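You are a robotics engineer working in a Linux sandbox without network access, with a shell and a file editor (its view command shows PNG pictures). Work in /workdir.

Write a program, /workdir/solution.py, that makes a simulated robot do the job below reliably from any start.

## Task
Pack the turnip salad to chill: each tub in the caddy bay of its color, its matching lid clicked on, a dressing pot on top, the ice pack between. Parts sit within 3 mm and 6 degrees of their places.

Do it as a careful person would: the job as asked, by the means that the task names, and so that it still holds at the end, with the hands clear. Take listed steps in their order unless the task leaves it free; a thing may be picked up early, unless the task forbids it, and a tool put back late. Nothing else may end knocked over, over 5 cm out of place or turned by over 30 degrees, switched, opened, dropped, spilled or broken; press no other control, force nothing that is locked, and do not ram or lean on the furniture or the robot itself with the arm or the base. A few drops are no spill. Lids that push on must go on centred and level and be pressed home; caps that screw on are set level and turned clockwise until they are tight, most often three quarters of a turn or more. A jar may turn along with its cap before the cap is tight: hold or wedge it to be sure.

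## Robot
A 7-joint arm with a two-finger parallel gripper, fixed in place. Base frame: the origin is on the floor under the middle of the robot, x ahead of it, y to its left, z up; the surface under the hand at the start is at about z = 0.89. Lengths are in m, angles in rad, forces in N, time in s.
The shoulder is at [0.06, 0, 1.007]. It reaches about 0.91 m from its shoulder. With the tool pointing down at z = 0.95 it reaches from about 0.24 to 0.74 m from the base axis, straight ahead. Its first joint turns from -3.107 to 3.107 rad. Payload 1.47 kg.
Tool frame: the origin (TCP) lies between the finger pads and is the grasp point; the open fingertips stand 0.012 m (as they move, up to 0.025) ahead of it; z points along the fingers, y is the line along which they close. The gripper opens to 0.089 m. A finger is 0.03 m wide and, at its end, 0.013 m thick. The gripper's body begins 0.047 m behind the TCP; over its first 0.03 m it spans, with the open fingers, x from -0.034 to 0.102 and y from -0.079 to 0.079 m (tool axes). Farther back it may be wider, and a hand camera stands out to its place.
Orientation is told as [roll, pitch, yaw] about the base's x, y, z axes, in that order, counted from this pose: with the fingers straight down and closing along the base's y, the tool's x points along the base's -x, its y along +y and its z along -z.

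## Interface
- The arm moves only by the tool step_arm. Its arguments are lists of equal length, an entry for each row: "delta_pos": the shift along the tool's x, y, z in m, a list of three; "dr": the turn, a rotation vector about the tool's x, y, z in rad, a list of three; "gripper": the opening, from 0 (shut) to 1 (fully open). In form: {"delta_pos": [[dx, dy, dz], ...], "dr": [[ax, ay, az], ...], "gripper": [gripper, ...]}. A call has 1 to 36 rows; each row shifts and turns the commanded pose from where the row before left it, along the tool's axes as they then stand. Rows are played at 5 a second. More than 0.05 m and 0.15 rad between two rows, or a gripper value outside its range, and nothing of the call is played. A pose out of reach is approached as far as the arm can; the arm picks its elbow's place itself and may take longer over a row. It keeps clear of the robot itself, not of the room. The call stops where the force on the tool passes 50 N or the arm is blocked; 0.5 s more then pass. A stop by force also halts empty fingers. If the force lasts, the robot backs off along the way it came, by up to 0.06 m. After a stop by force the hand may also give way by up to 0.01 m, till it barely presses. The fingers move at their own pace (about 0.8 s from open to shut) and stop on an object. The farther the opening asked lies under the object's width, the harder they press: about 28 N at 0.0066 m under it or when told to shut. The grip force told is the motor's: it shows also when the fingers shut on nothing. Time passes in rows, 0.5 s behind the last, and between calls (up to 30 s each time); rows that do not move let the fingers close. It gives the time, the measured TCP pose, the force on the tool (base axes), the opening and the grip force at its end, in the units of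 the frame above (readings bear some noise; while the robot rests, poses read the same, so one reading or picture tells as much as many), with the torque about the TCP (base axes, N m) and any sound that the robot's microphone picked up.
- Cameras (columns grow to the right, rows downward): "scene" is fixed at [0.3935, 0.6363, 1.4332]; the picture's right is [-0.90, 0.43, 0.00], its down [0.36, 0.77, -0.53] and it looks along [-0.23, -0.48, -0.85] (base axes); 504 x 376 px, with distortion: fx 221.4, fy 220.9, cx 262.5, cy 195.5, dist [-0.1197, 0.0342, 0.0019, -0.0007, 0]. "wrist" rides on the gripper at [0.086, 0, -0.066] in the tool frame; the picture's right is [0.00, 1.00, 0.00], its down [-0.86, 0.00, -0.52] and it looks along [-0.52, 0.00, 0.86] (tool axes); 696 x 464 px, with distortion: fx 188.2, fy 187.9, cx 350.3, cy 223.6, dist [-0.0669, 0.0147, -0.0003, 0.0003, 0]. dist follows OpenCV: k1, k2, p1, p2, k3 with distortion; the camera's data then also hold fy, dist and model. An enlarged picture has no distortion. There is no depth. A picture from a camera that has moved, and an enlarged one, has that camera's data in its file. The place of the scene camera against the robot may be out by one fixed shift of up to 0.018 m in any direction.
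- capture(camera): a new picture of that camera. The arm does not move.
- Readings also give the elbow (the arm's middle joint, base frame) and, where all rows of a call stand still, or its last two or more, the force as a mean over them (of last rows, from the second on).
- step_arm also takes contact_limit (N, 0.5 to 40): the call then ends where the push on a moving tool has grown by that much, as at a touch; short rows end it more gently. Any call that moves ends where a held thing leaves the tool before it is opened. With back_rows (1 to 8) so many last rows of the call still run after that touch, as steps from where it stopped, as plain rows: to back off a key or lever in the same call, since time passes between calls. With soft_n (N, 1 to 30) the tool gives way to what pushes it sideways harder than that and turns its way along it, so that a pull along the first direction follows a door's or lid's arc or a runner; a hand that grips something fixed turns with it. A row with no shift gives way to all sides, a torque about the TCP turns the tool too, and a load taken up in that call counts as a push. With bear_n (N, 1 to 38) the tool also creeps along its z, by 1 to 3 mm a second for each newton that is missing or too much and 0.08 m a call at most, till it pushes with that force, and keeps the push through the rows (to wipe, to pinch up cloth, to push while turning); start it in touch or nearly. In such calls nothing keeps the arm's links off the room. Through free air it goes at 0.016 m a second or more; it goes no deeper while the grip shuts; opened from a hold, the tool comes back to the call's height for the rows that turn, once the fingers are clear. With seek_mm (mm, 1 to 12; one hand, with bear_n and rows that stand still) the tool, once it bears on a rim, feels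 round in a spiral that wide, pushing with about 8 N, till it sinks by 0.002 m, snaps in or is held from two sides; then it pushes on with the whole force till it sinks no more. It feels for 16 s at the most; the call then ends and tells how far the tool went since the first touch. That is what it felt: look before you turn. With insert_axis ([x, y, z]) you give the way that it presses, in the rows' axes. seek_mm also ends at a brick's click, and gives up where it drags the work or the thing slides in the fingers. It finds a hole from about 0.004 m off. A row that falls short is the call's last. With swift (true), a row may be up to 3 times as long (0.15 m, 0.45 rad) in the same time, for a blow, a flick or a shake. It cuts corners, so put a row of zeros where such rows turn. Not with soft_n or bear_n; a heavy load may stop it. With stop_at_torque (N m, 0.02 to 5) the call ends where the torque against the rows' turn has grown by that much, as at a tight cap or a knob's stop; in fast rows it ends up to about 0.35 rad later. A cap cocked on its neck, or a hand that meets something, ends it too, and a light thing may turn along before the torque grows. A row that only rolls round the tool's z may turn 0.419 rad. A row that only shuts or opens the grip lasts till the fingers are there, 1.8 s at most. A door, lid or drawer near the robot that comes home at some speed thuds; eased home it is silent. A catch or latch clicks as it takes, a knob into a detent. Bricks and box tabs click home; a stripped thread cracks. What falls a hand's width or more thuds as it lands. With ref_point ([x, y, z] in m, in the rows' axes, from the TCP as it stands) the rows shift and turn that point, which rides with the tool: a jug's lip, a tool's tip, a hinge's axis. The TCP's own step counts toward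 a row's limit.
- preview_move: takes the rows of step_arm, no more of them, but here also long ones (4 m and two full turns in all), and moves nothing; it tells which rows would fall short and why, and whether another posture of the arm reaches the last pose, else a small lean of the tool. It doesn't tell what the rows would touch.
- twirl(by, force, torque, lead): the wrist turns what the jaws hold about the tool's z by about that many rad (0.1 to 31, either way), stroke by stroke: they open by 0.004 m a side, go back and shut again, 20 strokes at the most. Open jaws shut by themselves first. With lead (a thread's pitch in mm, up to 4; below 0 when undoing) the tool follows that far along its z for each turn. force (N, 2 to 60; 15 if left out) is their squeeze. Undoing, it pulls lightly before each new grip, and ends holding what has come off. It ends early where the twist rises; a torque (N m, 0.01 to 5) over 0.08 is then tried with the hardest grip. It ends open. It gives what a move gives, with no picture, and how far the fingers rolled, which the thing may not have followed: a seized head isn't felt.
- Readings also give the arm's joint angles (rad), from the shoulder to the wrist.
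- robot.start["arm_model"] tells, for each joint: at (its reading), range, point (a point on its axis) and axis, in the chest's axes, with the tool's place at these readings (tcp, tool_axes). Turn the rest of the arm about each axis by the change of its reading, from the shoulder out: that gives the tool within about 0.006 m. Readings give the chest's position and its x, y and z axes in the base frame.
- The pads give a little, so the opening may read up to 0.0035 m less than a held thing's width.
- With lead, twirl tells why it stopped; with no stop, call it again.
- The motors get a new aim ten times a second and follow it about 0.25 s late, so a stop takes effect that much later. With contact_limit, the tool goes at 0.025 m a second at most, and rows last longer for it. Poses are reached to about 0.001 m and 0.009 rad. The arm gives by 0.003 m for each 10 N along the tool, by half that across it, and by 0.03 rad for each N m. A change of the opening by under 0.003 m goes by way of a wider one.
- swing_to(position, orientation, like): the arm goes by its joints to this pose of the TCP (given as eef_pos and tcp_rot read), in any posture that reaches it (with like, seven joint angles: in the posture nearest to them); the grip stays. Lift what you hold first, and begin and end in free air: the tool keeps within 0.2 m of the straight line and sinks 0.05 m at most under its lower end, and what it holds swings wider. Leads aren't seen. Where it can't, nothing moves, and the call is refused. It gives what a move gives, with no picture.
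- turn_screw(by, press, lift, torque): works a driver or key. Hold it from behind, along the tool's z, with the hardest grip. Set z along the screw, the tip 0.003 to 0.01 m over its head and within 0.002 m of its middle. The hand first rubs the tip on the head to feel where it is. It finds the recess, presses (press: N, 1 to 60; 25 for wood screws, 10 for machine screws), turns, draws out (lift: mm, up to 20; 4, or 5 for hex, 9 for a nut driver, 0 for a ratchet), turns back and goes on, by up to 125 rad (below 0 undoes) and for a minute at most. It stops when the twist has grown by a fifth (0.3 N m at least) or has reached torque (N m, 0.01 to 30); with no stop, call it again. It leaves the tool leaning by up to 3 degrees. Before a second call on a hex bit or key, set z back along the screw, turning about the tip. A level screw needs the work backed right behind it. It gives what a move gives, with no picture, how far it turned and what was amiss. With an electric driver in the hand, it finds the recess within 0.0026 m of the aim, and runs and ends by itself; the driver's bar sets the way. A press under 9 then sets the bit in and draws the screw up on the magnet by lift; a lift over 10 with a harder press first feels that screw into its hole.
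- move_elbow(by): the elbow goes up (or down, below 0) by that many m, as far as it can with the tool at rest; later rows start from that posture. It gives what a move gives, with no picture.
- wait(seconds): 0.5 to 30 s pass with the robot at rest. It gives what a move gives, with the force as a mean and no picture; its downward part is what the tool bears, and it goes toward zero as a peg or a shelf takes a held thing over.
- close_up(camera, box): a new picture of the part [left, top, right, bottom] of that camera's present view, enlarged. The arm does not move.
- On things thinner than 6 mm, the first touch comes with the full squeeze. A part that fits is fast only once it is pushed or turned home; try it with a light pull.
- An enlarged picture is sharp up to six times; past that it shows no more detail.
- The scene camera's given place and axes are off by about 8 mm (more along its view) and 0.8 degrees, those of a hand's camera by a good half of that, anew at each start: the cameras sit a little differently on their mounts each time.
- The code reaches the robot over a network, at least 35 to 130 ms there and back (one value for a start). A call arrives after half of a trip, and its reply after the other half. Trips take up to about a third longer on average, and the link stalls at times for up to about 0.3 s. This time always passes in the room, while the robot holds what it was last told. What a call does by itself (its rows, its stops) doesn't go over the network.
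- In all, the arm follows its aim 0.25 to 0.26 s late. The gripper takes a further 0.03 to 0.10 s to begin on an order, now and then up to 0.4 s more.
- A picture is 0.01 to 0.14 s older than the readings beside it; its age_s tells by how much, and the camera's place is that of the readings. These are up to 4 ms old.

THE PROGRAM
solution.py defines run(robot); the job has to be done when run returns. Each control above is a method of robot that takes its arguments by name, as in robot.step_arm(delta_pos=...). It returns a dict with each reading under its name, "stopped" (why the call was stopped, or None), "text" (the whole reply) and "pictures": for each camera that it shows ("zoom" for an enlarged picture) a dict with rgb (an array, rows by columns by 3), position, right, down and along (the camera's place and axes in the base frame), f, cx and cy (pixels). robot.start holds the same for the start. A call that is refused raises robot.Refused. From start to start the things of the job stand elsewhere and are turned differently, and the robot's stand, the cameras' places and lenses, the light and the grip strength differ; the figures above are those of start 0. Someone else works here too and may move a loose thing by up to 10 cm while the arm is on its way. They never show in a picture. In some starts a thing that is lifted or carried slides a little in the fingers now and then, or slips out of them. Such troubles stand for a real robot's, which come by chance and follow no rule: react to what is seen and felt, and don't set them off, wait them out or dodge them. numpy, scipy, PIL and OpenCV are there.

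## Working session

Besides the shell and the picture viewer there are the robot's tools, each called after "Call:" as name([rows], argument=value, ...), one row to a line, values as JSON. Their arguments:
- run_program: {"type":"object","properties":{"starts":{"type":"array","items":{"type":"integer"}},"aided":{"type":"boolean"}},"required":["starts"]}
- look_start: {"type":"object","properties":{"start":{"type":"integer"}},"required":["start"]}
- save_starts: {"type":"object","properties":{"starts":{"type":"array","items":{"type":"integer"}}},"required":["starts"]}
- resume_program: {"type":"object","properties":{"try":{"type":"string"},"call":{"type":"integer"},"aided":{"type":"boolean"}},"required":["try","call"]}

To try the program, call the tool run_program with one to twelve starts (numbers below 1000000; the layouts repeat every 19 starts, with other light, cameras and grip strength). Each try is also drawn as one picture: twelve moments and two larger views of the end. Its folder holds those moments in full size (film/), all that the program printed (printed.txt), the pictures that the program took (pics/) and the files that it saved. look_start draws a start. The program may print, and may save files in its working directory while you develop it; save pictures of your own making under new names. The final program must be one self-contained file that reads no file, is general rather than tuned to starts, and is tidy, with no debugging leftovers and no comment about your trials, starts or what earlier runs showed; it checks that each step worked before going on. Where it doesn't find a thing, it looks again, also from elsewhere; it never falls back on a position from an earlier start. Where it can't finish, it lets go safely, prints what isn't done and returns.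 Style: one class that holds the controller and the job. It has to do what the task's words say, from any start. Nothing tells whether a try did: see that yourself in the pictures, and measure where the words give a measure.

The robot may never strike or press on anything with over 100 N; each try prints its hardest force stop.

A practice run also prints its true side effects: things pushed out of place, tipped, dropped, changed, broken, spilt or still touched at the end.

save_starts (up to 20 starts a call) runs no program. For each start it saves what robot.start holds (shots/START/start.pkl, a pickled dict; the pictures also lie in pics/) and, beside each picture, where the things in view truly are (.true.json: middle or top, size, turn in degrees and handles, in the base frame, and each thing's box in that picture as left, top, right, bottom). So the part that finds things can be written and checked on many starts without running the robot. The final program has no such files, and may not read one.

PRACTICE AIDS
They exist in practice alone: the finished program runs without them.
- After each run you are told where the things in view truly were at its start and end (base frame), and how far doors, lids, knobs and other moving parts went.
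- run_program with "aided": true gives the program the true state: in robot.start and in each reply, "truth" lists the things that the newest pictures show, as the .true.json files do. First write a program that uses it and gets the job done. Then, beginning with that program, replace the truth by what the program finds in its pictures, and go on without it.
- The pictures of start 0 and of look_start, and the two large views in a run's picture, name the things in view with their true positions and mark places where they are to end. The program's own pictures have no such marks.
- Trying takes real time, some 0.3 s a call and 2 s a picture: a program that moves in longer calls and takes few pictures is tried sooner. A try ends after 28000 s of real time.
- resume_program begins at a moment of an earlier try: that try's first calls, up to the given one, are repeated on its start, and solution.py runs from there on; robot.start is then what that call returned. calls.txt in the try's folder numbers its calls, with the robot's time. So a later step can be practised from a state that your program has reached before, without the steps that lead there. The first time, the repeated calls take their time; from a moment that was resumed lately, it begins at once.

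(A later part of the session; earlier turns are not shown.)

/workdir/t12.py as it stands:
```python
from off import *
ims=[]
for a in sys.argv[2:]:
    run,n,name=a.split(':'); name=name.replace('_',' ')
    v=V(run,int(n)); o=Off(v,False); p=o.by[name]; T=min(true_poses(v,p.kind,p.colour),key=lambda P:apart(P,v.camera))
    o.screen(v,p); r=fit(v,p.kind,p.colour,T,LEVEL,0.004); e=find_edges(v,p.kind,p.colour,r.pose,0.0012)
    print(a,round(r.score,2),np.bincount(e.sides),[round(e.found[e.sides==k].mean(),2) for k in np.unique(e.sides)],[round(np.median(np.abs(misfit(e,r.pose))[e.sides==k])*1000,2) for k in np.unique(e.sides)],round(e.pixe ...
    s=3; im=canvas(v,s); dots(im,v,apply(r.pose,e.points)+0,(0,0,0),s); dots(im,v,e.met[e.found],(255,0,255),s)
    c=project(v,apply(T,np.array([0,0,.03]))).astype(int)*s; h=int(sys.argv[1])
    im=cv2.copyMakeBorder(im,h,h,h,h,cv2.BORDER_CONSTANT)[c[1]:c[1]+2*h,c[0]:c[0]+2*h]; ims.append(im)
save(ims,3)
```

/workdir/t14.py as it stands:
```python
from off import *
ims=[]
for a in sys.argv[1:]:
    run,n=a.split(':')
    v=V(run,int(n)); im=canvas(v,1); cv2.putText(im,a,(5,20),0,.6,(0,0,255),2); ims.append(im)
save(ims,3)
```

Call:
run_program(starts=[2,4,6,16,8,10,18,19,24,31,100,101], aided=true)

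```text
start 2: the program ran to its end; ended at 486 s after 362 calls; force stops 0; side effects: none; picture: runs/016_start2/film.png
truly, at the start (base frame, m): stoneware caddy middle [0.37, 0.359, 0.905], turned -45.0 degrees; red salad tub middle [0.145, 0.518, 0.92], turned -43.0 degrees; dressing pot middle [0.207, 0.416, 0.913], turned 122.0 degrees; yellow salad tub middle [0.117, 0.676, 0.92], turned -44.0 degrees; dressing pot middle [0.231, 0.464, 0.913], turned -45.0 degrees; green salad tub middle [0.21, 0.583, 0.92], turned -45.0 degrees; dressing pot middle [0.264, 0.498, 0.913], turned -45.0 degrees; blue salad tub middle [0.052, 0.611, 0.92], turned -46.0 degrees; dressing pot middle [0.297, 0.531, 0.913], turned -45.0 degrees; ice pack middle [0.485, 0.228, 0.937], turned 49.0 degrees; red tub lid middle [0.692, 0.11, 0.904], turned -42.0 degrees; yellow tub lid middle [0.631, 0.039, 0.904], turned -41.0 degrees; green tub lid middle [0.529, 0.128, 0.904], turned -40.0 degrees; blue tub lid middle [0.59, 0.199, 0.904], turned -39.0 degrees; tub tray middle [0.154, 0.574, 0.896], turned -45.0 degrees; processor speed dial middle [0.133, 0.804, 0.948], turned to 0.0 degrees (shut 0.0, open 100.0)
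truly, at the end (base frame, m): stoneware caddy middle [0.37, 0.359, 0.905], turned -45.0 degrees; red salad tub middle [0.371, 0.439, 0.925], turned -45.0 degrees; dressing pot middle [0.367, 0.281, 0.973], turned 92.0 degrees; yellow salad tub middle [0.45, 0.362, 0.925], turned -45.0 degrees; dressing pot middle [0.371, 0.438, 0.973], turned -75.0 degrees; green salad tub middle [0.29, 0.357, 0.925], turned -45.0 degrees; dressing pot middle [0.45, 0.362, 0.973], turned -75.0 degrees; blue salad tub middle [0.367, 0.28, 0.925], turned -45.0 degrees; dressing pot middle [0.29, 0.357, 0.973], turned -45.0 degrees; ice pack middle [0.369, 0.36, 0.942], turned 135.0 degrees; red tub lid middle [0.371, 0.439, 0.954], turned -45.0 degrees; yellow tub lid middle [0.45, 0.362, 0.954], turned -45.0 degrees; green tub lid middle [0.29, 0.357, 0.954], turned -45.0 degrees; blue tub lid middle [0.367, 0.28, 0.954], turned -45.0 degrees; sponge middle [0.657, 0.318, 0.906]; lid tray middle [0.587, 0.14, 0.896], turned -41.0 degrees
truly, parts that move: processor speed dial turns from 0 (shut) to 100 (open) degrees: 0 at the start, 0 to 0 on the way, 0 at the end
everything is packed

start 4: the program ran to its end; ended at 509 s after 353 calls; force stops 0; side effects: none; picture: runs/016_start4/film.png
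truly, at the start (base frame, m): stoneware caddy middle [0.427, 0.284, 0.905], turned -48.0 degrees; red salad tub middle [0.206, 0.44, 0.92], turned -42.0 degrees; dressing pot middle [0.26, 0.354, 0.913], turned -44.0 degrees; yellow salad tub middle [0.176, 0.597, 0.92], turned -43.0 degrees; dressing pot middle [0.293, 0.388, 0.913], turned -44.0 degrees; green salad tub middle [0.27, 0.506, 0.92], turned -44.0 degrees; dressing pot middle [0.326, 0.422, 0.913], turned -44.0 degrees; blue salad tub middle [0.112, 0.531, 0.92], turned -45.0 degrees; dressing pot middle [0.358, 0.455, 0.913], turned -44.0 degrees; ice pack middle [0.594, 0.144, 0.937], turned 46.0 degrees; red tub lid middle [0.794, 0.014, 0.904], turned -45.0 degrees; yellow tub lid middle [0.728, -0.053, 0.904], turned -44.0 degrees; green tub lid middle [0.631, 0.041, 0.904], turned -43.0 degrees; blue tub lid middle [0.697, 0.108, 0.904], turned -42.0 degrees
truly, at the end (base frame, m): stoneware caddy middle [0.427, 0.284, 0.905], turned -48.0 degrees; red salad tub middle [0.435, 0.363, 0.925], turned -48.0 degrees; dressing pot middle [0.349, 0.286, 0.973], turned -74.0 degrees; yellow salad tub middle [0.508, 0.282, 0.925], turned -48.0 degrees; dressing pot middle [0.435, 0.364, 0.973], turned -44.0 degrees; green salad tub middle [0.348, 0.286, 0.925], turned -48.0 degrees; dressing pot middle [0.508, 0.283, 0.973], turned -74.0 degrees; blue salad tub middle [0.421, 0.205, 0.925], turned -48.0 degrees; dressing pot middle [0.422, 0.205, 0.973], turned -75.0 degrees; ice pack middle [0.428, 0.284, 0.942], turned 132.0 degrees; red tub lid middle [0.435, 0.363, 0.954], turned -48.0 degrees; yellow tub lid middle [0.508, 0.282, 0.954], turned -48.0 degrees; green tub lid middle [0.348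, 0.286, 0.954], turned -48.0 degrees; blue tub lid middle [0.421, 0.205, 0.954], turned -48.0 degrees; sponge middle [0.728, 0.248, 0.906]; lid tray middle [0.69, 0.05, 0.896], turned -44.0 degrees
truly, parts that move: processor speed dial turns from 0 (shut) to 100 (open) degrees: 0 at the start, 0 to 0 on the way, 0 at the end
everything is packed

start 6: the program ran to its end; ended at 635 s after 466 calls; force stops 0; side effects: none; picture: runs/016_start6/film.png
truly, at the start (base frame, m): stoneware caddy middle [0.37, 0.288, 0.905], turned -45.0 degrees; red salad tub middle [0.145, 0.448, 0.92], turned -43.0 degrees; dressing pot middle [0.197, 0.36, 0.913], turned -45.0 degrees; yellow salad tub middle [0.117, 0.605, 0.92], turned -44.0 degrees; dressing pot middle [0.231, 0.394, 0.913], turned -45.0 degrees; green salad tub middle [0.21, 0.513, 0.92], turned -45.0 degrees; dressing pot middle [0.264, 0.427, 0.913], turned -45.0 degrees; blue salad tub middle [0.063, 0.53, 0.92], turned 44.0 degrees; dressing pot middle [0.297, 0.46, 0.913], turned -45.0 degrees; ice pack middle [0.513, 0.139, 0.937], turned 49.0 degrees; red tub lid middle [0.72, 0.021, 0.904], turned -42.0 degrees; yellow tub lid middle [0.659, -0.05, 0.904], turned -41.0 degrees; green tub lid middle [0.557, 0.039, 0.904], turned -40.0 degrees; blue tub lid middle [0.619, 0.109, 0.904], turned -39.0 degrees; lid tray middle [0.615, 0.05, 0.896], turned -41.0 degrees
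truly, at the end (base frame, m): stoneware caddy middle [0.37, 0.288, 0.905], turned -45.0 degrees; red salad tub middle [0.373, 0.368, 0.925], turned -45.0 degrees; dressing pot middle [0.372, 0.368, 0.973], turned -75.0 degrees; yellow salad tub middle [0.449, 0.292, 0.925], turned -45.0 degrees; dressing pot middle [0.292, 0.286, 0.973], turned -75.0 degrees; green salad tub middle [0.291, 0.286, 0.925], turned -45.0 degrees; dressing pot middle [0.449, 0.292, 0.973], turned -75.0 degrees; blue salad tub middle [0.369, 0.209, 0.925], turned -45.0 degrees; dressing pot middle [0.369, 0.209, 0.973], turned -75.0 degrees; ice pack middle [0.37, 0.288, 0.942], turned 135.0 degrees; red tub lid middle [0.373, 0.368, 0.954], turned -45.0 degrees; yellow tub lid middle [0.449, 0.292, 0.954], turned -45.0 degrees; green tub lid middle [0.291, 0.286, 0.954], turned -45.0 degrees; blue tub lid middle [0.369, 0.209, 0.954], turned -45.0 degrees; sponge middle [0.658, 0.248, 0.906]; lid tray middle [0.615, 0.05, 0.896], turned -41.0 degrees
truly, parts that move: processor speed dial turns from 0 (shut) to 100 (open) degrees: 0 at the start, 0 to 0 on the way, 0 at the end
found no free grasp on the yellow tub
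the ice pack can't be made out in the fingers
the ice pack has moved
the ice pack has moved
the ice pack has moved
everything is packed

start 16: the program ran to its end; ended at 534 s after 389 calls; force stops 0; side effects: none; picture: runs/016_start16/film.png
truly, at the start (base frame, m): stoneware caddy middle [0.476, 0.323, 0.905], turned -45.0 degrees; red salad tub middle [0.243, 0.47, 0.92], turned -44.0 degrees; dressing pot middle [0.295, 0.382, 0.913], turned -46.0 degrees; yellow salad tub middle [0.218, 0.628, 0.92], turned -45.0 degrees; dressing pot middle [0.329, 0.414, 0.913], turned -46.0 degrees; green salad tub middle [0.309, 0.534, 0.92], turned -46.0 degrees; dressing pot middle [0.362, 0.447, 0.913], turned -46.0 degrees; blue salad tub middle [0.164, 0.555, 0.92], turned 137.0 degrees; dressing pot middle [0.396, 0.48, 0.913], turned -46.0 degrees; ice pack middle [0.593, 0.196, 0.937], turned 47.0 degrees; red tub lid middle [0.797, 0.071, 0.904], turned -44.0 degrees; yellow tub lid middle [0.733, 0.002, 0.904], turned -43.0 degrees; green tub lid middle [0.634, 0.094, 0.904], turned -42.0 degrees; blue tub lid middle [0.698, 0.163, 0.904], turned -41.0 degrees; tub tray middle [0.253, 0.525, 0.896], turned -46.0 degrees
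truly, at the end (base frame, m): stoneware caddy middle [0.476, 0.323, 0.905], turned -45.0 degrees; red salad tub middle [0.478, 0.404, 0.925], turned -45.0 degrees; dressing pot middle [0.474, 0.245, 0.973], turned -75.0 degrees; yellow salad tub middle [0.556, 0.326, 0.925], turned -45.0 degrees; dressing pot middle [0.397, 0.32, 0.973], turned -46.0 degrees; green salad tub middle [0.397, 0.321, 0.925], turned -45.0 degrees; dressing pot middle [0.556, 0.327, 0.973], turned -76.0 degrees; blue salad tub middle [0.474, 0.244, 0.925], turned 135.0 degrees; dressing pot middle [0.478, 0.404, 0.973], turned -45.0 degrees; ice pack middle [0.476, 0.324, 0.942], turned 135.0 degrees; red tub lid middle [0.478, 0.404, 0.954], turned -45.0 degrees; yellow tub lid middle [0.556, 0.326, 0.954], turned -45.0 degrees; green tub lid middle [0.397, 0.321, 0.954], turned -45.0 degrees; blue tub lid middle [0.474, 0.244, 0.954], turned -45.0 degrees; lid tray middle [0.692, 0.104, 0.896], turned -43.0 degrees; sponge middle [0.764, 0.283, 0.906]
truly, parts that move: processor speed dial turns from 0 (shut) to 100 (open) degrees: 0 at the start, 0 to 0 on the way, 0 at the end
everything is packed

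start 8: the program ran to its end; ended at 512 s after 366 calls; force stops 0; side effects: none; picture: runs/016_start8/film.png
truly, at the start (base frame, m): stoneware caddy middle [0.496, 0.35, 0.905], turned -42.0 degrees; red salad tub middle [0.263, 0.519, 0.92], turned -44.0 degrees; dressing pot middle [0.314, 0.431, 0.913], turned -46.0 degrees; yellow salad tub middle [0.238, 0.678, 0.92], turned -45.0 degrees; dressing pot middle [0.348, 0.464, 0.913], turned -46.0 degrees; green salad tub middle [0.329, 0.583, 0.92], turned -46.0 degrees; dressing pot middle [0.381, 0.497, 0.913], turned -46.0 degrees; blue salad tub middle [0.171, 0.614, 0.92], turned -47.0 degrees; dressing pot middle [0.415, 0.529, 0.913], turned -46.0 degrees; ice pack middle [0.636, 0.239, 0.937], turned 44.0 degrees; red tub lid middle [0.833, 0.103, 0.904], turned -47.0 degrees; yellow tub lid middle [0.765, 0.038, 0.904], turned -46.0 degrees; green tub lid middle [0.671, 0.135, 0.904], turned -45.0 degrees; blue tub lid middle [0.739, 0.2, 0.904], turned -44.0 degrees; lid tray middle [0.73, 0.142, 0.896], turned -46.0 degrees
truly, at the end (base frame, m): stoneware caddy middle [0.496, 0.35, 0.905], turned -42.0 degrees; red salad tub middle [0.495, 0.431, 0.925], turned -43.0 degrees; dressing pot middle [0.575, 0.356, 0.973], turned -76.0 degrees; yellow salad tub middle [0.576, 0.357, 0.925], turned -42.0 degrees; dressing pot middle [0.494, 0.43, 0.973], turned -40.0 degrees; green salad tub middle [0.417, 0.345, 0.925], turned -42.0 degrees; dressing pot middle [0.417, 0.345, 0.973], turned -46.0 degrees; blue salad tub middle [0.497, 0.271, 0.925], turned -42.0 degrees; dressing pot middle [0.497, 0.271, 0.973], turned -77.0 degrees; ice pack middle [0.497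, 0.35, 0.942], turned 138.0 degrees; red tub lid middle [0.495, 0.431, 0.954], turned -43.0 degrees; yellow tub lid middle [0.576, 0.357, 0.954], turned -42.0 degrees; green tub lid middle [0.417, 0.345, 0.954], turned -42.0 degrees; blue tub lid middle [0.497, 0.271, 0.954], turned -42.0 degrees; tub tray middle [0.273, 0.575, 0.896], turned -46.0 degrees; lid tray middle [0.73, 0.142, 0.896], turned -46.0 degrees
truly, parts that move: processor speed dial turns from 0 (shut) to 100 (open) degrees: 0 at the start, 0 to 0 on the way, 0 at the end
the pot for the blue lid has moved
everything is packed

start 10: the program ran to its end; ended at 522 s after 405 calls; force stops 0; side effects: none; picture: runs/016_start10/film.png
truly, at the start (base frame, m): stoneware caddy middle [0.535, 0.33, 0.905], turned -45.0 degrees; red salad tub middle [0.322, 0.483, 0.92], turned -43.0 degrees; dressing pot middle [0.361, 0.395, 0.913], turned -140.0 degrees; yellow salad tub middle [0.294, 0.641, 0.92], turned -44.0 degrees; dressing pot middle [0.407, 0.429, 0.913], turned -45.0 degrees; green salad tub middle [0.387, 0.548, 0.92], turned -45.0 degrees; dressing pot middle [0.441, 0.462, 0.913], turned -45.0 degrees; blue salad tub middle [0.229, 0.576, 0.92], turned -46.0 degrees; dressing pot middle [0.474, 0.496, 0.913], turned -45.0 degrees; ice pack middle [0.674, 0.205, 0.937], turned 45.0 degrees; red tub lid middle [0.872, 0.071, 0.904], turned -46.0 degrees; yellow tub lid middle [0.805, 0.005, 0.904], turned -45.0 degrees; green tub lid middle [0.71, 0.102, 0.904], turned -44.0 degrees; blue tub lid middle [0.777, 0.168, 0.904], turned -43.0 degrees
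truly, at the end (base frame, m): stoneware caddy middle [0.535, 0.33, 0.905], turned -45.0 degrees; red salad tub middle [0.537, 0.41, 0.925], turned -45.0 degrees; dressing pot middle [0.533, 0.25, 0.973], turned -169.0 degrees; yellow salad tub middle [0.614, 0.332, 0.925], turned -45.0 degrees; dressing pot middle [0.613, 0.332, 0.973], turned -74.0 degrees; green salad tub middle [0.456, 0.328, 0.925], turned -45.0 degrees; dressing pot middle [0.536, 0.41, 0.973], turned -45.0 degrees; blue salad tub middle [0.534, 0.251, 0.925], turned -45.0 degrees; dressing pot middle [0.456, 0.327, 0.973], turned -46.0 degrees; ice pack middle [0.535, 0.331, 0.942], turned 135.0 degrees; red tub lid middle [0.537, 0.41, 0.954], turned -44.0 degrees; yellow tub lid middle [0.614, 0.332, 0.954], turned -45.0 degrees; green tub lid middle [0.456, 0.328, 0.954], turned -45.0 degrees; blue tub lid middle [0.534, 0.251, 0.954], turned -45.0 degrees; lid tray middle [0.769, 0.109, 0.896], turned -45.0 degrees; sponge middle [0.834, 0.283, 0.906]
truly, parts that move: processor speed dial turns from 0 (shut) to 100 (open) degrees: 0 at the start, 0 to 0 on the way, 0 at the end
everything is packed

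start 18: the program ran to its end; ended at 541 s after 412 calls; force stops 0; side effects: none; picture: runs/016_start18/film.png
truly, at the start (base frame, m): stoneware caddy middle [0.472, 0.313, 0.905], turned -44.0 degrees; red salad tub middle [0.234, 0.492, 0.92], turned -41.0 degrees; dressing pot middle [0.289, 0.407, 0.913], turned -43.0 degrees; yellow salad tub middle [0.201, 0.649, 0.92], turned -42.0 degrees; dressing pot middle [0.322, 0.441, 0.913], turned -43.0 degrees; green salad tub middle [0.297, 0.559, 0.92], turned -43.0 degrees; dressing pot middle [0.354, 0.475, 0.913], turned -43.0 degrees; blue salad tub middle [0.138, 0.582, 0.92], turned -44.0 degrees; dressing pot middle [0.386, 0.51, 0.913], turned -43.0 degrees; ice pack middle [0.602, 0.173, 0.937], turned 45.0 degrees; red tub lid middle [0.8, 0.04, 0.904], turned -46.0 degrees; yellow tub lid middle [0.734, -0.026, 0.904], turned -45.0 degrees; green tub lid middle [0.639, 0.069, 0.904], turned -44.0 degrees; blue tub lid middle [0.705, 0.136, 0.904], turned -43.0 degrees; tub tray middle [0.241, 0.548, 0.896], turned -43.0 degrees; processor speed dial middle [0.24, 0.768, 0.948], turned to 0.0 degrees (shut 0.0, open 100.0)
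truly, at the end (base frame, m): stoneware caddy middle [0.472, 0.313, 0.905], turned -44.0 degrees; red salad tub middle [0.474, 0.392, 0.925], turned -45.0 degrees; dressing pot middle [0.475, 0.391, 0.973], turned -73.0 degrees; yellow salad tub middle [0.55, 0.315, 0.925], turned -44.0 degrees; dressing pot middle [0.551, 0.315, 0.973], turned -73.0 degrees; green salad tub middle [0.393, 0.31, 0.925], turned -44.0 degrees; dressing pot middle [0.394, 0.31, 0.973], turned -74.0 degrees; blue salad tub middle [0.471, 0.233, 0.925], turned -45.0 degrees; dressing pot middle [0.472, 0.233, 0.973], turned -73.0 degrees; ice pack middle [0.473, 0.312, 0.942], turned 135.0 degrees; red tub lid middle [0.474, 0.392, 0.954], turned -45.0 degrees; yellow tub lid middle [0.55, 0.315, 0.954], turned -44.0 degrees; green tub lid middle [0.393, 0.31, 0.954], turned -44.0 degrees; blue tub lid middle [0.471, 0.233, 0.954], turned -45.0 degrees; sponge middle [0.764, 0.283, 0.906]; lid tray middle [0.697, 0.077, 0.896], turned -45.0 degrees
truly, parts that move: processor speed dial turns from 0 (shut) to 100 (open) degrees: 0 at the start, 0 to 0 on the way, 0 at the end
everything is packed

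start 19: the program ran to its end; ended at 501 s after 361 calls; force stops 0; side effects: none; picture: runs/016_start19/film.png
truly, at the start (base frame, m): stoneware caddy middle [0.364, 0.283, 0.905], turned -48.0 degrees; red salad tub middle [0.128, 0.442, 0.92], turned -44.0 degrees; dressing pot middle [0.18, 0.354, 0.913], turned -46.0 degrees; yellow salad tub middle [0.102, 0.6, 0.92], turned -45.0 degrees; dressing pot middle [0.214, 0.387, 0.913], turned -46.0 degrees; green salad tub middle [0.194, 0.506, 0.92], turned -46.0 degrees; dressing pot middle [0.247, 0.419, 0.913], turned -46.0 degrees; blue salad tub middle [0.037, 0.535, 0.92], turned -47.0 degrees; dressing pot middle [0.281, 0.452, 0.913], turned -46.0 degrees; ice pack middle [0.51, 0.138, 0.937], turned 49.0 degrees; red tub lid middle [0.718, 0.02, 0.904], turned -42.0 degrees; yellow tub lid middle [0.657, -0.051, 0.904], turned -41.0 degrees; green tub lid middle [0.555, 0.037, 0.904], turned -40.0 degrees; blue tub lid middle [0.616, 0.108, 0.904], turned -39.0 degrees; tub tray middle [0.138, 0.497, 0.896], turned -46.0 degrees
truly, at the end (base frame, m): stoneware caddy middle [0.364, 0.283, 0.905], turned -48.0 degrees; red salad tub middle [0.371, 0.364, 0.925], turned -47.0 degrees; dressing pot middle [0.284, 0.285, 0.973], turned -75.0 degrees; yellow salad tub middle [0.443, 0.283, 0.925], turned -47.0 degrees; dressing pot middle [0.371, 0.363, 0.973], turned -80.0 degrees; green salad tub middle [0.284, 0.285, 0.925], turned -47.0 degrees; dressing pot middle [0.358, 0.203, 0.973], turned -74.0 degrees; blue salad tub middle [0.358, 0.204, 0.925], turned -48.0 degrees; dressing pot middle [0.443, 0.282, 0.973], turned -76.0 degrees; ice pack middle [0.364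, 0.283, 0.942], turned 132.0 degrees; red tub lid middle [0.371, 0.364, 0.954], turned -48.0 degrees; yellow tub lid middle [0.443, 0.283, 0.954], turned -47.0 degrees; green tub lid middle [0.284, 0.285, 0.954], turned -47.0 degrees; blue tub lid middle [0.358, 0.204, 0.954], turned -48.0 degrees; sponge middle [0.658, 0.248, 0.906]; lid tray middle [0.613, 0.049, 0.896], turned -41.0 degrees
truly, parts that move: processor speed dial turns from 0 (shut) to 100 (open) degrees: 0 at the start, 0 to 0 on the way, 0 at the end
everything is packed

start 24: the program ran to its end; ended at 488 s after 361 calls; force stops 0; side effects: none; picture: runs/016_start24/film.png
truly, at the start (base frame, m): stoneware caddy middle [0.405, 0.394, 0.905], turned -45.0 degrees; red salad tub middle [0.165, 0.554, 0.92], turned -44.0 degrees; dressing pot middle [0.217, 0.466, 0.913], turned -46.0 degrees; yellow salad tub middle [0.14, 0.712, 0.92], turned -45.0 degrees; dressing pot middle [0.25, 0.498, 0.913], turned -46.0 degrees; green salad tub middle [0.231, 0.618, 0.92], turned -46.0 degrees; dressing pot middle [0.284, 0.531, 0.913], turned -46.0 degrees; blue salad tub middle [0.074, 0.648, 0.92], turned -47.0 degrees; dressing pot middle [0.318, 0.564, 0.913], turned -46.0 degrees; ice pack middle [0.529, 0.262, 0.937], turned 46.0 degrees; red tub lid middle [0.73, 0.133, 0.904], turned -45.0 degrees; yellow tub lid middle [0.665, 0.065, 0.904], turned -44.0 degrees; green tub lid middle [0.568, 0.159, 0.904], turned -43.0 degrees; blue tub lid middle [0.633, 0.227, 0.904], turned -42.0 degrees; lid tray middle [0.626, 0.168, 0.896], turned -44.0 degrees
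truly, at the end (base frame, m): stoneware caddy middle [0.405, 0.394, 0.905], turned -45.0 degrees; red salad tub middle [0.408, 0.474, 0.925], turned -45.0 degrees; dressing pot middle [0.486, 0.398, 0.973], turned -76.0 degrees; yellow salad tub middle [0.486, 0.397, 0.925], turned -45.0 degrees; dressing pot middle [0.409, 0.474, 0.973], turned -77.0 degrees; green salad tub middle [0.326, 0.392, 0.925], turned -45.0 degrees; dressing pot middle [0.404, 0.315, 0.973], turned -76.0 degrees; blue salad tub middle [0.403, 0.315, 0.925], turned -45.0 degrees; dressing pot middle [0.326, 0.392, 0.973], turned -48.0 degrees; ice pack middle [0.406, 0.395, 0.942], turned 135.0 degrees; red tub lid middle [0.408, 0.474, 0.954], turned -45.0 degrees; yellow tub lid middle [0.486, 0.397, 0.954], turned -45.0 degrees; green tub lid middle [0.326, 0.392, 0.954], turned -45.0 degrees; blue tub lid middle [0.403, 0.315, 0.954], turned -45.0 degrees; sponge middle [0.693, 0.354, 0.906]; lid tray middle [0.626, 0.168, 0.896], turned -44.0 degrees
truly, parts that move: processor speed dial turns from 0 (shut) to 100 (open) degrees: 0 at the start, 0 to 0 on the way, 0 at the end
everything is packed

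start 31: the program ran to its end; ended at 563 s after 417 calls; force stops 0; side effects: none; picture: runs/016_start31/film.png
truly, at the start (base frame, m): stoneware caddy middle [0.412, 0.243, 0.905], turned -44.0 degrees; red salad tub middle [0.138, 0.417, 0.92], turned 139.0 degrees; dressing pot middle [0.197, 0.337, 0.913], turned -46.0 degrees; yellow salad tub middle [0.12, 0.583, 0.92], turned -45.0 degrees; dressing pot middle [0.231, 0.37, 0.913], turned -46.0 degrees; green salad tub middle [0.211, 0.49, 0.92], turned -46.0 degrees; dressing pot middle [0.264, 0.403, 0.913], turned -46.0 degrees; blue salad tub middle [0.054, 0.519, 0.92], turned -47.0 degrees; dressing pot middle [0.298, 0.436, 0.913], turned -46.0 degrees; ice pack middle [0.538, 0.134, 0.937], turned 46.0 degrees; red tub lid middle [0.755, 0.007, 0.904], turned 148.0 degrees; yellow tub lid middle [0.675, -0.062, 0.904], turned -44.0 degrees; green tub lid middle [0.577, 0.031, 0.904], turned -43.0 degrees; blue tub lid middle [0.642, 0.099, 0.904], turned -42.0 degrees; tub tray middle [0.155, 0.481, 0.896], turned -46.0 degrees; processor speed dial middle [0.169, 0.698, 0.948], turned to 0.0 degrees (shut 0.0, open 100.0)
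truly, at the end (base frame, m): stoneware caddy middle [0.412, 0.243, 0.905], turned -44.0 degrees; red salad tub middle [0.414, 0.323, 0.925], turned 136.0 degrees; dressing pot middle [0.492, 0.247, 0.973], turned -75.0 degrees; yellow salad tub middle [0.492, 0.247, 0.925], turned -44.0 degrees; dressing pot middle [0.415, 0.324, 0.973], turned -75.0 degrees; green salad tub middle [0.333, 0.24, 0.925], turned -44.0 degrees; dressing pot middle [0.333, 0.241, 0.973], turned -75.0 degrees; blue salad tub middle [0.411, 0.164, 0.925], turned -44.0 degrees; dressing pot middle [0.411, 0.164, 0.973], turned -75.0 degrees; ice pack middle [0.412, 0.243, 0.942], turned 135.0 degrees; red tub lid middle [0.414, 0.323, 0.954], turned 135.0 degrees; yellow tub lid middle [0.492, 0.247, 0.954], turned -44.0 degrees; green tub lid middle [0.333, 0.24, 0.954], turned -44.0 degrees; blue tub lid middle [0.411, 0.164, 0.954], turned -44.0 degrees; sponge middle [0.693, 0.212, 0.906]; lid tray middle [0.636, 0.04, 0.896], turned -44.0 degrees
truly, parts that move: processor speed dial turns from 0 (shut) to 100 (open) degrees: 0 at the start, 0 to 0 on the way, 0 at the end
everything is packed

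start 100: the program ran to its end; ended at 499 s after 355 calls; force stops 0; side effects: none; picture: runs/016_start100/film.png
truly, at the start (base frame, m): stoneware caddy middle [0.405, 0.394, 0.905], turned -45.0 degrees; red salad tub middle [0.165, 0.554, 0.92], turned -44.0 degrees; dressing pot middle [0.217, 0.466, 0.913], turned -46.0 degrees; yellow salad tub middle [0.14, 0.712, 0.92], turned -45.0 degrees; dressing pot middle [0.25, 0.498, 0.913], turned -46.0 degrees; green salad tub middle [0.231, 0.618, 0.92], turned -46.0 degrees; dressing pot middle [0.284, 0.531, 0.913], turned -46.0 degrees; blue salad tub middle [0.074, 0.648, 0.92], turned -47.0 degrees; dressing pot middle [0.318, 0.564, 0.913], turned -46.0 degrees; ice pack middle [0.529, 0.262, 0.937], turned 46.0 degrees; red tub lid middle [0.73, 0.133, 0.904], turned -45.0 degrees; yellow tub lid middle [0.665, 0.065, 0.904], turned -44.0 degrees; green tub lid middle [0.568, 0.159, 0.904], turned -43.0 degrees; blue tub lid middle [0.633, 0.227, 0.904], turned -42.0 degrees; lid tray middle [0.626, 0.168, 0.896], turned -44.0 degrees
truly, at the end (base frame, m): stoneware caddy middle [0.405, 0.394, 0.905], turned -45.0 degrees; red salad tub middle [0.408, 0.475, 0.925], turned -45.0 degrees; dressing pot middle [0.486, 0.396, 0.973], turned -76.0 degrees; yellow salad tub middle [0.486, 0.397, 0.925], turned -45.0 degrees; dressing pot middle [0.409, 0.474, 0.973], turned -76.0 degrees; green salad tub middle [0.326, 0.392, 0.925], turned -45.0 degrees; dressing pot middle [0.404, 0.314, 0.973], turned -76.0 degrees; blue salad tub middle [0.404, 0.314, 0.925], turned -45.0 degrees; dressing pot middle [0.327, 0.392, 0.973], turned -46.0 degrees; ice pack middle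 [0.406, 0.395, 0.942], turned 135.0 degrees; red tub lid middle [0.408, 0.475, 0.954], turned -45.0 degrees; yellow tub lid middle [0.486, 0.397, 0.954], turned -45.0 degrees; green tub lid middle [0.326, 0.392, 0.954], turned -45.0 degrees; blue tub lid middle [0.404, 0.314, 0.954], turned -45.0 degrees; sponge middle [0.693, 0.354, 0.906]; lid tray middle [0.626, 0.168, 0.896], turned -44.0 degrees
truly, parts that move: processor speed dial turns from 0 (shut) to 100 (open) degrees: 0 at the start, 0 to 0 on the way, 0 at the end
everything is packed

start 101: the program ran to its end; ended at 530 s after 411 calls; force stops 0; side effects: none; picture: runs/016_start101/film.png
truly, at the start (base frame, m): stoneware caddy middle [0.37, 0.288, 0.905], turned -45.0 degrees; red salad tub middle [0.145, 0.448, 0.92], turned -43.0 degrees; dressing pot middle [0.197, 0.36, 0.913], turned -45.0 degrees; yellow salad tub middle [0.117, 0.605, 0.92], turned -44.0 degrees; dressing pot middle [0.231, 0.394, 0.913], turned -45.0 degrees; green salad tub middle [0.21, 0.513, 0.92], turned -45.0 degrees; dressing pot middle [0.264, 0.427, 0.913], turned -45.0 degrees; blue salad tub middle [0.063, 0.53, 0.92], turned 44.0 degrees; dressing pot middle [0.297, 0.46, 0.913], turned -45.0 degrees; ice pack middle [0.513, 0.139, 0.937], turned 49.0 degrees; red tub lid middle [0.72, 0.021, 0.904], turned -42.0 degrees; yellow tub lid middle [0.659, -0.05, 0.904], turned -41.0 degrees; green tub lid middle [0.557, 0.039, 0.904], turned -40.0 degrees; blue tub lid middle [0.619, 0.109, 0.904], turned -39.0 degrees; lid tray middle [0.615, 0.05, 0.896], turned -41.0 degrees
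truly, at the end (base frame, m): stoneware caddy middle [0.37, 0.288, 0.905], turned -45.0 degrees; red salad tub middle [0.373, 0.368, 0.925], turned -45.0 degrees; dressing pot middle [0.449, 0.29, 0.973], turned -75.0 degrees; yellow salad tub middle [0.449, 0.291, 0.925], turned -45.0 degrees; dressing pot middle [0.374, 0.368, 0.973], turned -75.0 degrees; green salad tub middle [0.29, 0.286, 0.925], turned -45.0 degrees; dressing pot middle [0.29, 0.286, 0.973], turned -45.0 degrees; blue salad tub middle [0.368, 0.209, 0.925], turned -45.0 degrees; dressing pot middle [0.367, 0.209, 0.973], turned -75.0 degrees; ice pack middle [0.37, 0.288, 0.942], turned 135.0 degrees; red tub lid middle [0.373, 0.368, 0.954], turned -45.0 degrees; yellow tub lid middle [0.449, 0.291, 0.954], turned -44.0 degrees; green tub lid middle [0.29, 0.286, 0.954], turned -45.0 degrees; blue tub lid middle [0.368, 0.209, 0.954], turned -45.0 degrees; sponge middle [0.658, 0.248, 0.906]; lid tray middle [0.615, 0.05, 0.896], turned -41.0 degrees
truly, parts that move: processor speed dial turns from 0 (shut) to 100 (open) degrees: 0 at the start, 0 to 0 on the way, 0 at the end
found no free grasp on the yellow tub
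everything is packed
```

```bash
cd /workdir && grep -E "TRUTH moved|TROUBLE|lower False|update .* False" runs/016*/log.txt | cut -c6-170; echo; grep -n -A60 "STEP pack pot for the blue" runs/016_start6/log.txt | cut -c1-150
```

```text
016_start10/log.txt:  lower False off [0.7 0.7 3.9] F [-0.4, 0.8, -1.5] [-0.01, 0.0, 0.01]
016_start10/log.txt:  lower False off [ 0.2 -0.3  6.1] F [-0.9, 0.4, 0.2] [0.01, 0.02, -0.02]
016_start101/log.txt:TROUBLE call 65 t 93.9: found no free grasp on the yellow tub
016_start18/log.txt:  lower False off [ 0.2  0.4 14.5] F [0.5, 0.0, -2.5] [0.0, 0.0, 0.01]
016_start18/log.txt:  lower False off [1.3 0.2 4.3] F [-0.2, 0.0, -0.7] [-0.01, 0.03, -0.03]
016_start18/log.txt:  lower False off [0.6 0.9 7.3] F [-0.5, -1.3, -2.4] [-0.11, 0.11, 0.08]
016_start19/log.txt:  p65 update pot for the blue lid False sc 0.00 sp 10.00 z 0.8937 tilt 0.0 err [ 16.9 -53.1  -0.3] yaw 0.0 truetilt 0
016_start2/log.txt:  lower False off [ 0.3  1.2 15.4] F [0.2, -1.6, -1.3] [0.05, -0.03, -0.01]
016_start31/log.txt:  lower False off [ 0.7  0.4 15.3] F [0.0, 0.2, -1.0] [-0.02, 0.0, 0.01]
016_start6/log.txt:TROUBLE call 61 t 104.6: found no free grasp on the yellow tub
016_start6/log.txt:  lower False off [0.5 0.2 6.3] F [-1.6, 0.4, -0.6] [0.01, 0.02, 0.06]
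016_start6/log.txt:  p77 update ice pack False sc 0.72 sp 1.35 z 0.8691 tilt 8.7 err [  1.6   0.7 -25.4] yaw -0.2 truetilt 0
016_start6/log.txt:TROUBLE call 376 t 529.6: the ice pack can't be made out in the fingers
016_start6/log.txt:  p86 update ice pack False sc 0.65 sp 1.39 z 0.8654 tilt 6.5 err [  3.9   3.2 -28.9] yaw -0.5 truetilt 0
016_start6/log.txt:TROUBLE call 396 t 555.6: the ice pack has moved
016_start6/log.txt:TROUBLE call 408 t 568.6: the ice pack has moved
016_start6/log.txt:TROUBLE call 422 t 584.3: the ice pack has moved
016_start6/log.txt:  p106 update ice pack False sc 0.79 sp 1.12 z 0.8719 tilt 7.0 err [  2.6   6.8 -22.5] yaw -0.4 truetilt 0
016_start8/log.txt:  p9 update ice pack False sc 0.79 sp 1.77 z 0.8675 tilt 5.3 err [ 10.8   7.8 -26.7] yaw -0.1 truetilt 0
016_start8/log.txt:  p11 update ice pack False sc 0.39 sp 3.63 z 0.8725 tilt 7.5 err [ -2.8  -2.2 -21.9] yaw -0.5 truetilt 0
016_start8/log.txt:TROUBLE call 298 t 429.8: the pot for the blue lid has moved
016_start8/log.txt:  p72 update pot for the blue lid False sc 0.10 sp 1.72 z 0.8941 tilt 0.0 err [ 60.6 -42.1   0.1] yaw 0.0 truetilt 0
016_start8/log.txt:  p91 update ice pack False sc 0.56 sp 4.25 z 0.8782 tilt 2.1 err [  3.5  -2.6 -20.9] yaw -0.5 truetilt 0

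106:STEP pack pot for the blue lid True call 353 t 501.6 cpu 77 elb 1.19 j1 1.26
107-  p73 update red lid True sc 1.00 sp 0.07 z 0.9430 tilt 0.0 err [-0.3  0.1 -0.7] yaw -0.2 truetilt 0
108-  p74 update yellow lid True sc 0.91 sp 0.07 z 0.9430 tilt 0.0 err [ 0.3 -0.3 -0.7] yaw 0.4 truetilt 0
109-  p75 update green lid True sc 1.00 sp 0.07 z 0.9430 tilt 0.0 err [ 0.5 -0.3 -0.7] yaw 0.2 truetilt 0
110-  p76 update blue lid True sc 1.00 sp 0.07 z 0.9430 tilt 0.0 err [-0.1 -0.7 -0.7] yaw -0.1 truetilt 0
111-  p77 update ice pack False sc 0.72 sp 1.35 z 0.8691 tilt 8.7 err [  1.6   0.7 -25.4] yaw -0.2 truetilt 0
112-  p78 discover ice pack [0.518 0.144 0.874] err [  5.    4.5 -19.9] yaw -0.4 truetilt 0
113-  p79 update ice pack True sc 0.77 sp 0.61 z 0.8785 tilt 0.8 err [  3.9   3.3 -15.5] yaw -0.1 truetilt 0
114-  p81 grip ice pack d [0. 0. 0.] [-0. -0.  0.] pitch 0.0 err [ -2.8   2.6 -15.5] yaw 0.0 truetilt 1
115-TROUBLE call 376 t 529.6: the ice pack can't be made out in the fingers
116-STEP pack ice pack False call 380 t 538.5 cpu 80 elb 1.19 j1 1.26
117-  p82 update red lid True sc 1.00 sp 0.07 z 0.9430 tilt 0.0 err [-0.  -0.2 -0.7] yaw -0.2 truetilt 0
118-  p83 update yellow lid True sc 0.92 sp 0.08 z 0.9430 tilt 0.0 err [ 0.4 -0.8 -0.7] yaw 0.4 truetilt 0
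119-  p84 update green lid True sc 1.00 sp 0.07 z 0.9430 tilt 0.0 err [ 0.3 -0.8 -0.7] yaw 0.1 truetilt 0
120-  p85 update blue lid True sc 0.99 sp 0.07 z 0.9430 tilt 0.0 err [-0.4 -0.4 -0.7] yaw -0.1 truetilt 0
121-  p86 update ice pack False sc 0.65 sp 1.39 z 0.8654 tilt 6.5 err [  3.9   3.2 -28.9] yaw -0.5 truetilt 0
122-  p87 discover ice pack [0.515 0.15  0.868] err [  4.1   7.7 -26. ] yaw -0.6 truetilt 0
123-  p88 update ice pack True sc 0.79 sp 0.74 z 0.8771 tilt 5.0 err [  1.4   4.3 -17.1] yaw -0.4 truetilt 0
124-TROUBLE call 396 t 555.6: the ice pack has moved
125-STEP pack ice pack False call 396 t 555.6 cpu 83 elb 1.19 j1 1.26
126-  p90 update red lid True sc 1.00 sp 0.07 z 0.9430 tilt 0.0 err [-0.1 -0.1 -0.7] yaw -0.2 truetilt 0
127-  p91 update yellow lid True sc 0.93 sp 0.08 z 0.9430 tilt 0.0 err [ 0.2 -0.7 -0.7] yaw 0.4 truetilt 0
128-  p92 update green lid True sc 1.00 sp 0.07 z 0.9430 tilt 0.0 err [ 0.1 -0.8 -0.7] yaw 0.1 truetilt 0
129-  p93 update blue lid True sc 0.99 sp 0.08 z 0.9430 tilt 0.0 err [-0.3 -1.  -0.7] yaw -0.1 truetilt 0
130-  p94 update ice pack True sc 0.79 sp 0.62 z 0.8757 tilt 5.6 err [ -0.6   2.1 -18.5] yaw -0.4 truetilt 0
131-TROUBLE call 408 t 568.6: the ice pack has moved
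132-STEP pack ice pack False call 408 t 568.6 cpu 86 elb 1.19 j1 1.26
133-  p96 update red lid True sc 1.00 sp 0.07 z 0.9430 tilt 0.0 err [-0.1 -0.2 -0.7] yaw -0.2 truetilt 0
134-  p97 update yellow lid True sc 0.92 sp 0.08 z 0.9430 tilt 0.0 err [ 0.5 -0.8 -0.7] yaw 0.3 truetilt 0
135-  p98 update green lid True sc 1.00 sp 0.07 z 0.9430 tilt 0.0 err [ 0.4 -0.4 -0.7] yaw 0.1 truetilt 0
136-  p99 update blue lid True sc 0.99 sp 0.08 z 0.9430 tilt 0.0 err [-0.3 -0.9 -0.7] yaw -0.1 truetilt 0
137-  p100 update ice pack True sc 0.80 sp 0.68 z 0.8783 tilt 5.2 err [  0.4   3.4 -15.8] yaw -0.4 truetilt 0
138-  unwind [ 0.91 -0.16 -0.62  1.96 -0.1   1.34 -0.55] [ 0.32 -0.13 -0.08  1.85 -0.02  1.43 -0.62] 3.1 
139-TROUBLE call 422 t 584.3: the ice pack has moved
140-STEP pack ice pack False call 422 t 584.3 cpu 88 elb 1.19 j1 1.26
141-  p102 update red lid True sc 1.00 sp 0.07 z 0.9430 tilt 0.0 err [ 0.  -0.2 -0.7] yaw -0.1 truetilt 0
142-  p103 update yellow lid True sc 0.91 sp 0.08 z 0.9430 tilt 0.0 err [ 0.7 -0.7 -0.7] yaw 0.3 truetilt 0
143-  p104 update green lid True sc 1.00 sp 0.07 z 0.9430 tilt 0.0 err [ 0.3 -0.6 -0.7] yaw 0.1 truetilt 0
144-  p105 update blue lid True sc 0.99 sp 0.08 z 0.9430 tilt 0.0 err [-0.3 -0.7 -0.7] yaw -0.1 truetilt 0
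145-  p106 update ice pack False sc 0.79 sp 1.12 z 0.8719 tilt 7.0 err [  2.6   6.8 -22.5] yaw -0.4 truetilt 0
146-  p107 discover ice pack [0.515 0.14  0.894] err [ 0.3  0.1 -0.2] yaw -0.4 truetilt 0
147-  p108 update ice pack True sc 0.96 sp 0.16 z 0.8938 tilt 0.0 err [ 0.4  0.4 -0.2] yaw -0.5 truetilt 0
148-  p110 grip ice pack d [ 0.   0.1 -0.4] [-0.  0.  0.] pitch -0.0 err [-0.  -0.2  0.1] yaw -0.2 truetilt 0
149-  lower True off [-0.4 -0.7  0.2] F [-0.5, -0.7, -2.9] [-0.02, 0.02, 0.02]
150-  p111 update ice pack True sc 0.98 sp 0.19 z 0.8990 tilt 0.0 err [ 0.  -0.2 -0. ] yaw 0.3 truetilt 0
151-STEP pack ice pack True call 455 t 624.1 cpu 92 elb 1.19 j1 1.26
152-  p112 update pot for the red lid True sc 1.00 sp 0.09 z 0.9536 tilt 0.0 err [-0.  -0.1 -0.4] yaw 0.0 truetilt 0
153-  p113 update pot for the yellow lid True sc 0.99 sp 0.10 z 0.9536 tilt 0.0 err [ 0.   0.2 -0.4] yaw 0.0 truetilt 0
154-  p114 update pot for the green lid True sc 1.00 sp 0.09 z 0.9536 tilt 0.0 err [-0.1 -0.3 -0.4] yaw 0.0 truetilt 0
155-  p115 update pot for the blue lid True sc 1.00 sp 0.09 z 0.9536 tilt 0.0 err [ 0.5 -0.  -0.4] yaw 0.0 truetilt 0
156-  p116 update ice pack True sc 0.96 sp 0.20 z 0.8990 tilt 0.0 err [ 0.  0. -0.] yaw 0.3 truetilt 0
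157-STEP inspect  True call 465 t 633.2 cpu 93 elb 1.19 j1 1.26
158-STEP withdraw  True call 466 t 634.8 cpu 93 elb 1.19 j1 1.26
```

```bash
cd /workdir && python3 t12.py 420 016_start6:77:ice_pack 016_start6:79:ice_pack 016_start6:88:ice_pack 016_start8:9:ice_pack 016_start8:11:ice_pack 016_start8:91:ice_pack && python3 t14.py 016_start6:77 016_start6:79 016_start6:88 016_start8:9 016_start8:11 016_start8:91
```

```text
016_start6:77:ice_pack 0.94 [ 8 64  8 64] [np.float64(1.0), np.float64(0.95), np.float64(1.0), np.float64(0.98)] [np.float64(0.05), np.float64(0.09), np.float64(0.07), np.float64(0.03)] 0.52
016_start6:79:ice_pack 0.93 [ 8 64  8 64] [np.float64(0.88), np.float64(0.94), np.float64(1.0), np.float64(0.98)] [np.float64(0.08), np.float64(0.08), np.float64(0.07), np.float64(0.02)] 0.47
016_start6:88:ice_pack 0.98 [ 8 64  8 64] [np.float64(1.0), np.float64(0.97), np.float64(1.0), np.float64(0.98)] [np.float64(0.05), np.float64(0.08), np.float64(0.07), np.float64(0.03)] 0.46
016_start8:9:ice_pack 0.61 [ 8 64  8 64] [np.float64(1.0), np.float64(1.0), np.float64(1.0), np.float64(0.19)] [np.float64(0.05), np.float64(0.06), np.float64(0.86), np.float64(1.93)] 0.51
016_start8:11:ice_pack 0.88 [ 8 64  8 64] [np.float64(1.0), np.float64(1.0), np.float64(1.0), np.float64(0.75)] [np.float64(0.03), np.float64(0.08), np.float64(0.06), np.float64(0.45)] 0.4
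016_start8:91:ice_pack 0.81 [ 8 64  8 64] [np.float64(1.0), np.float64(0.47), np.float64(1.0), np.float64(1.0)] [np.float64(0.13), np.float64(0.27), np.float64(0.13), np.float64(0.1)] 0.52
```

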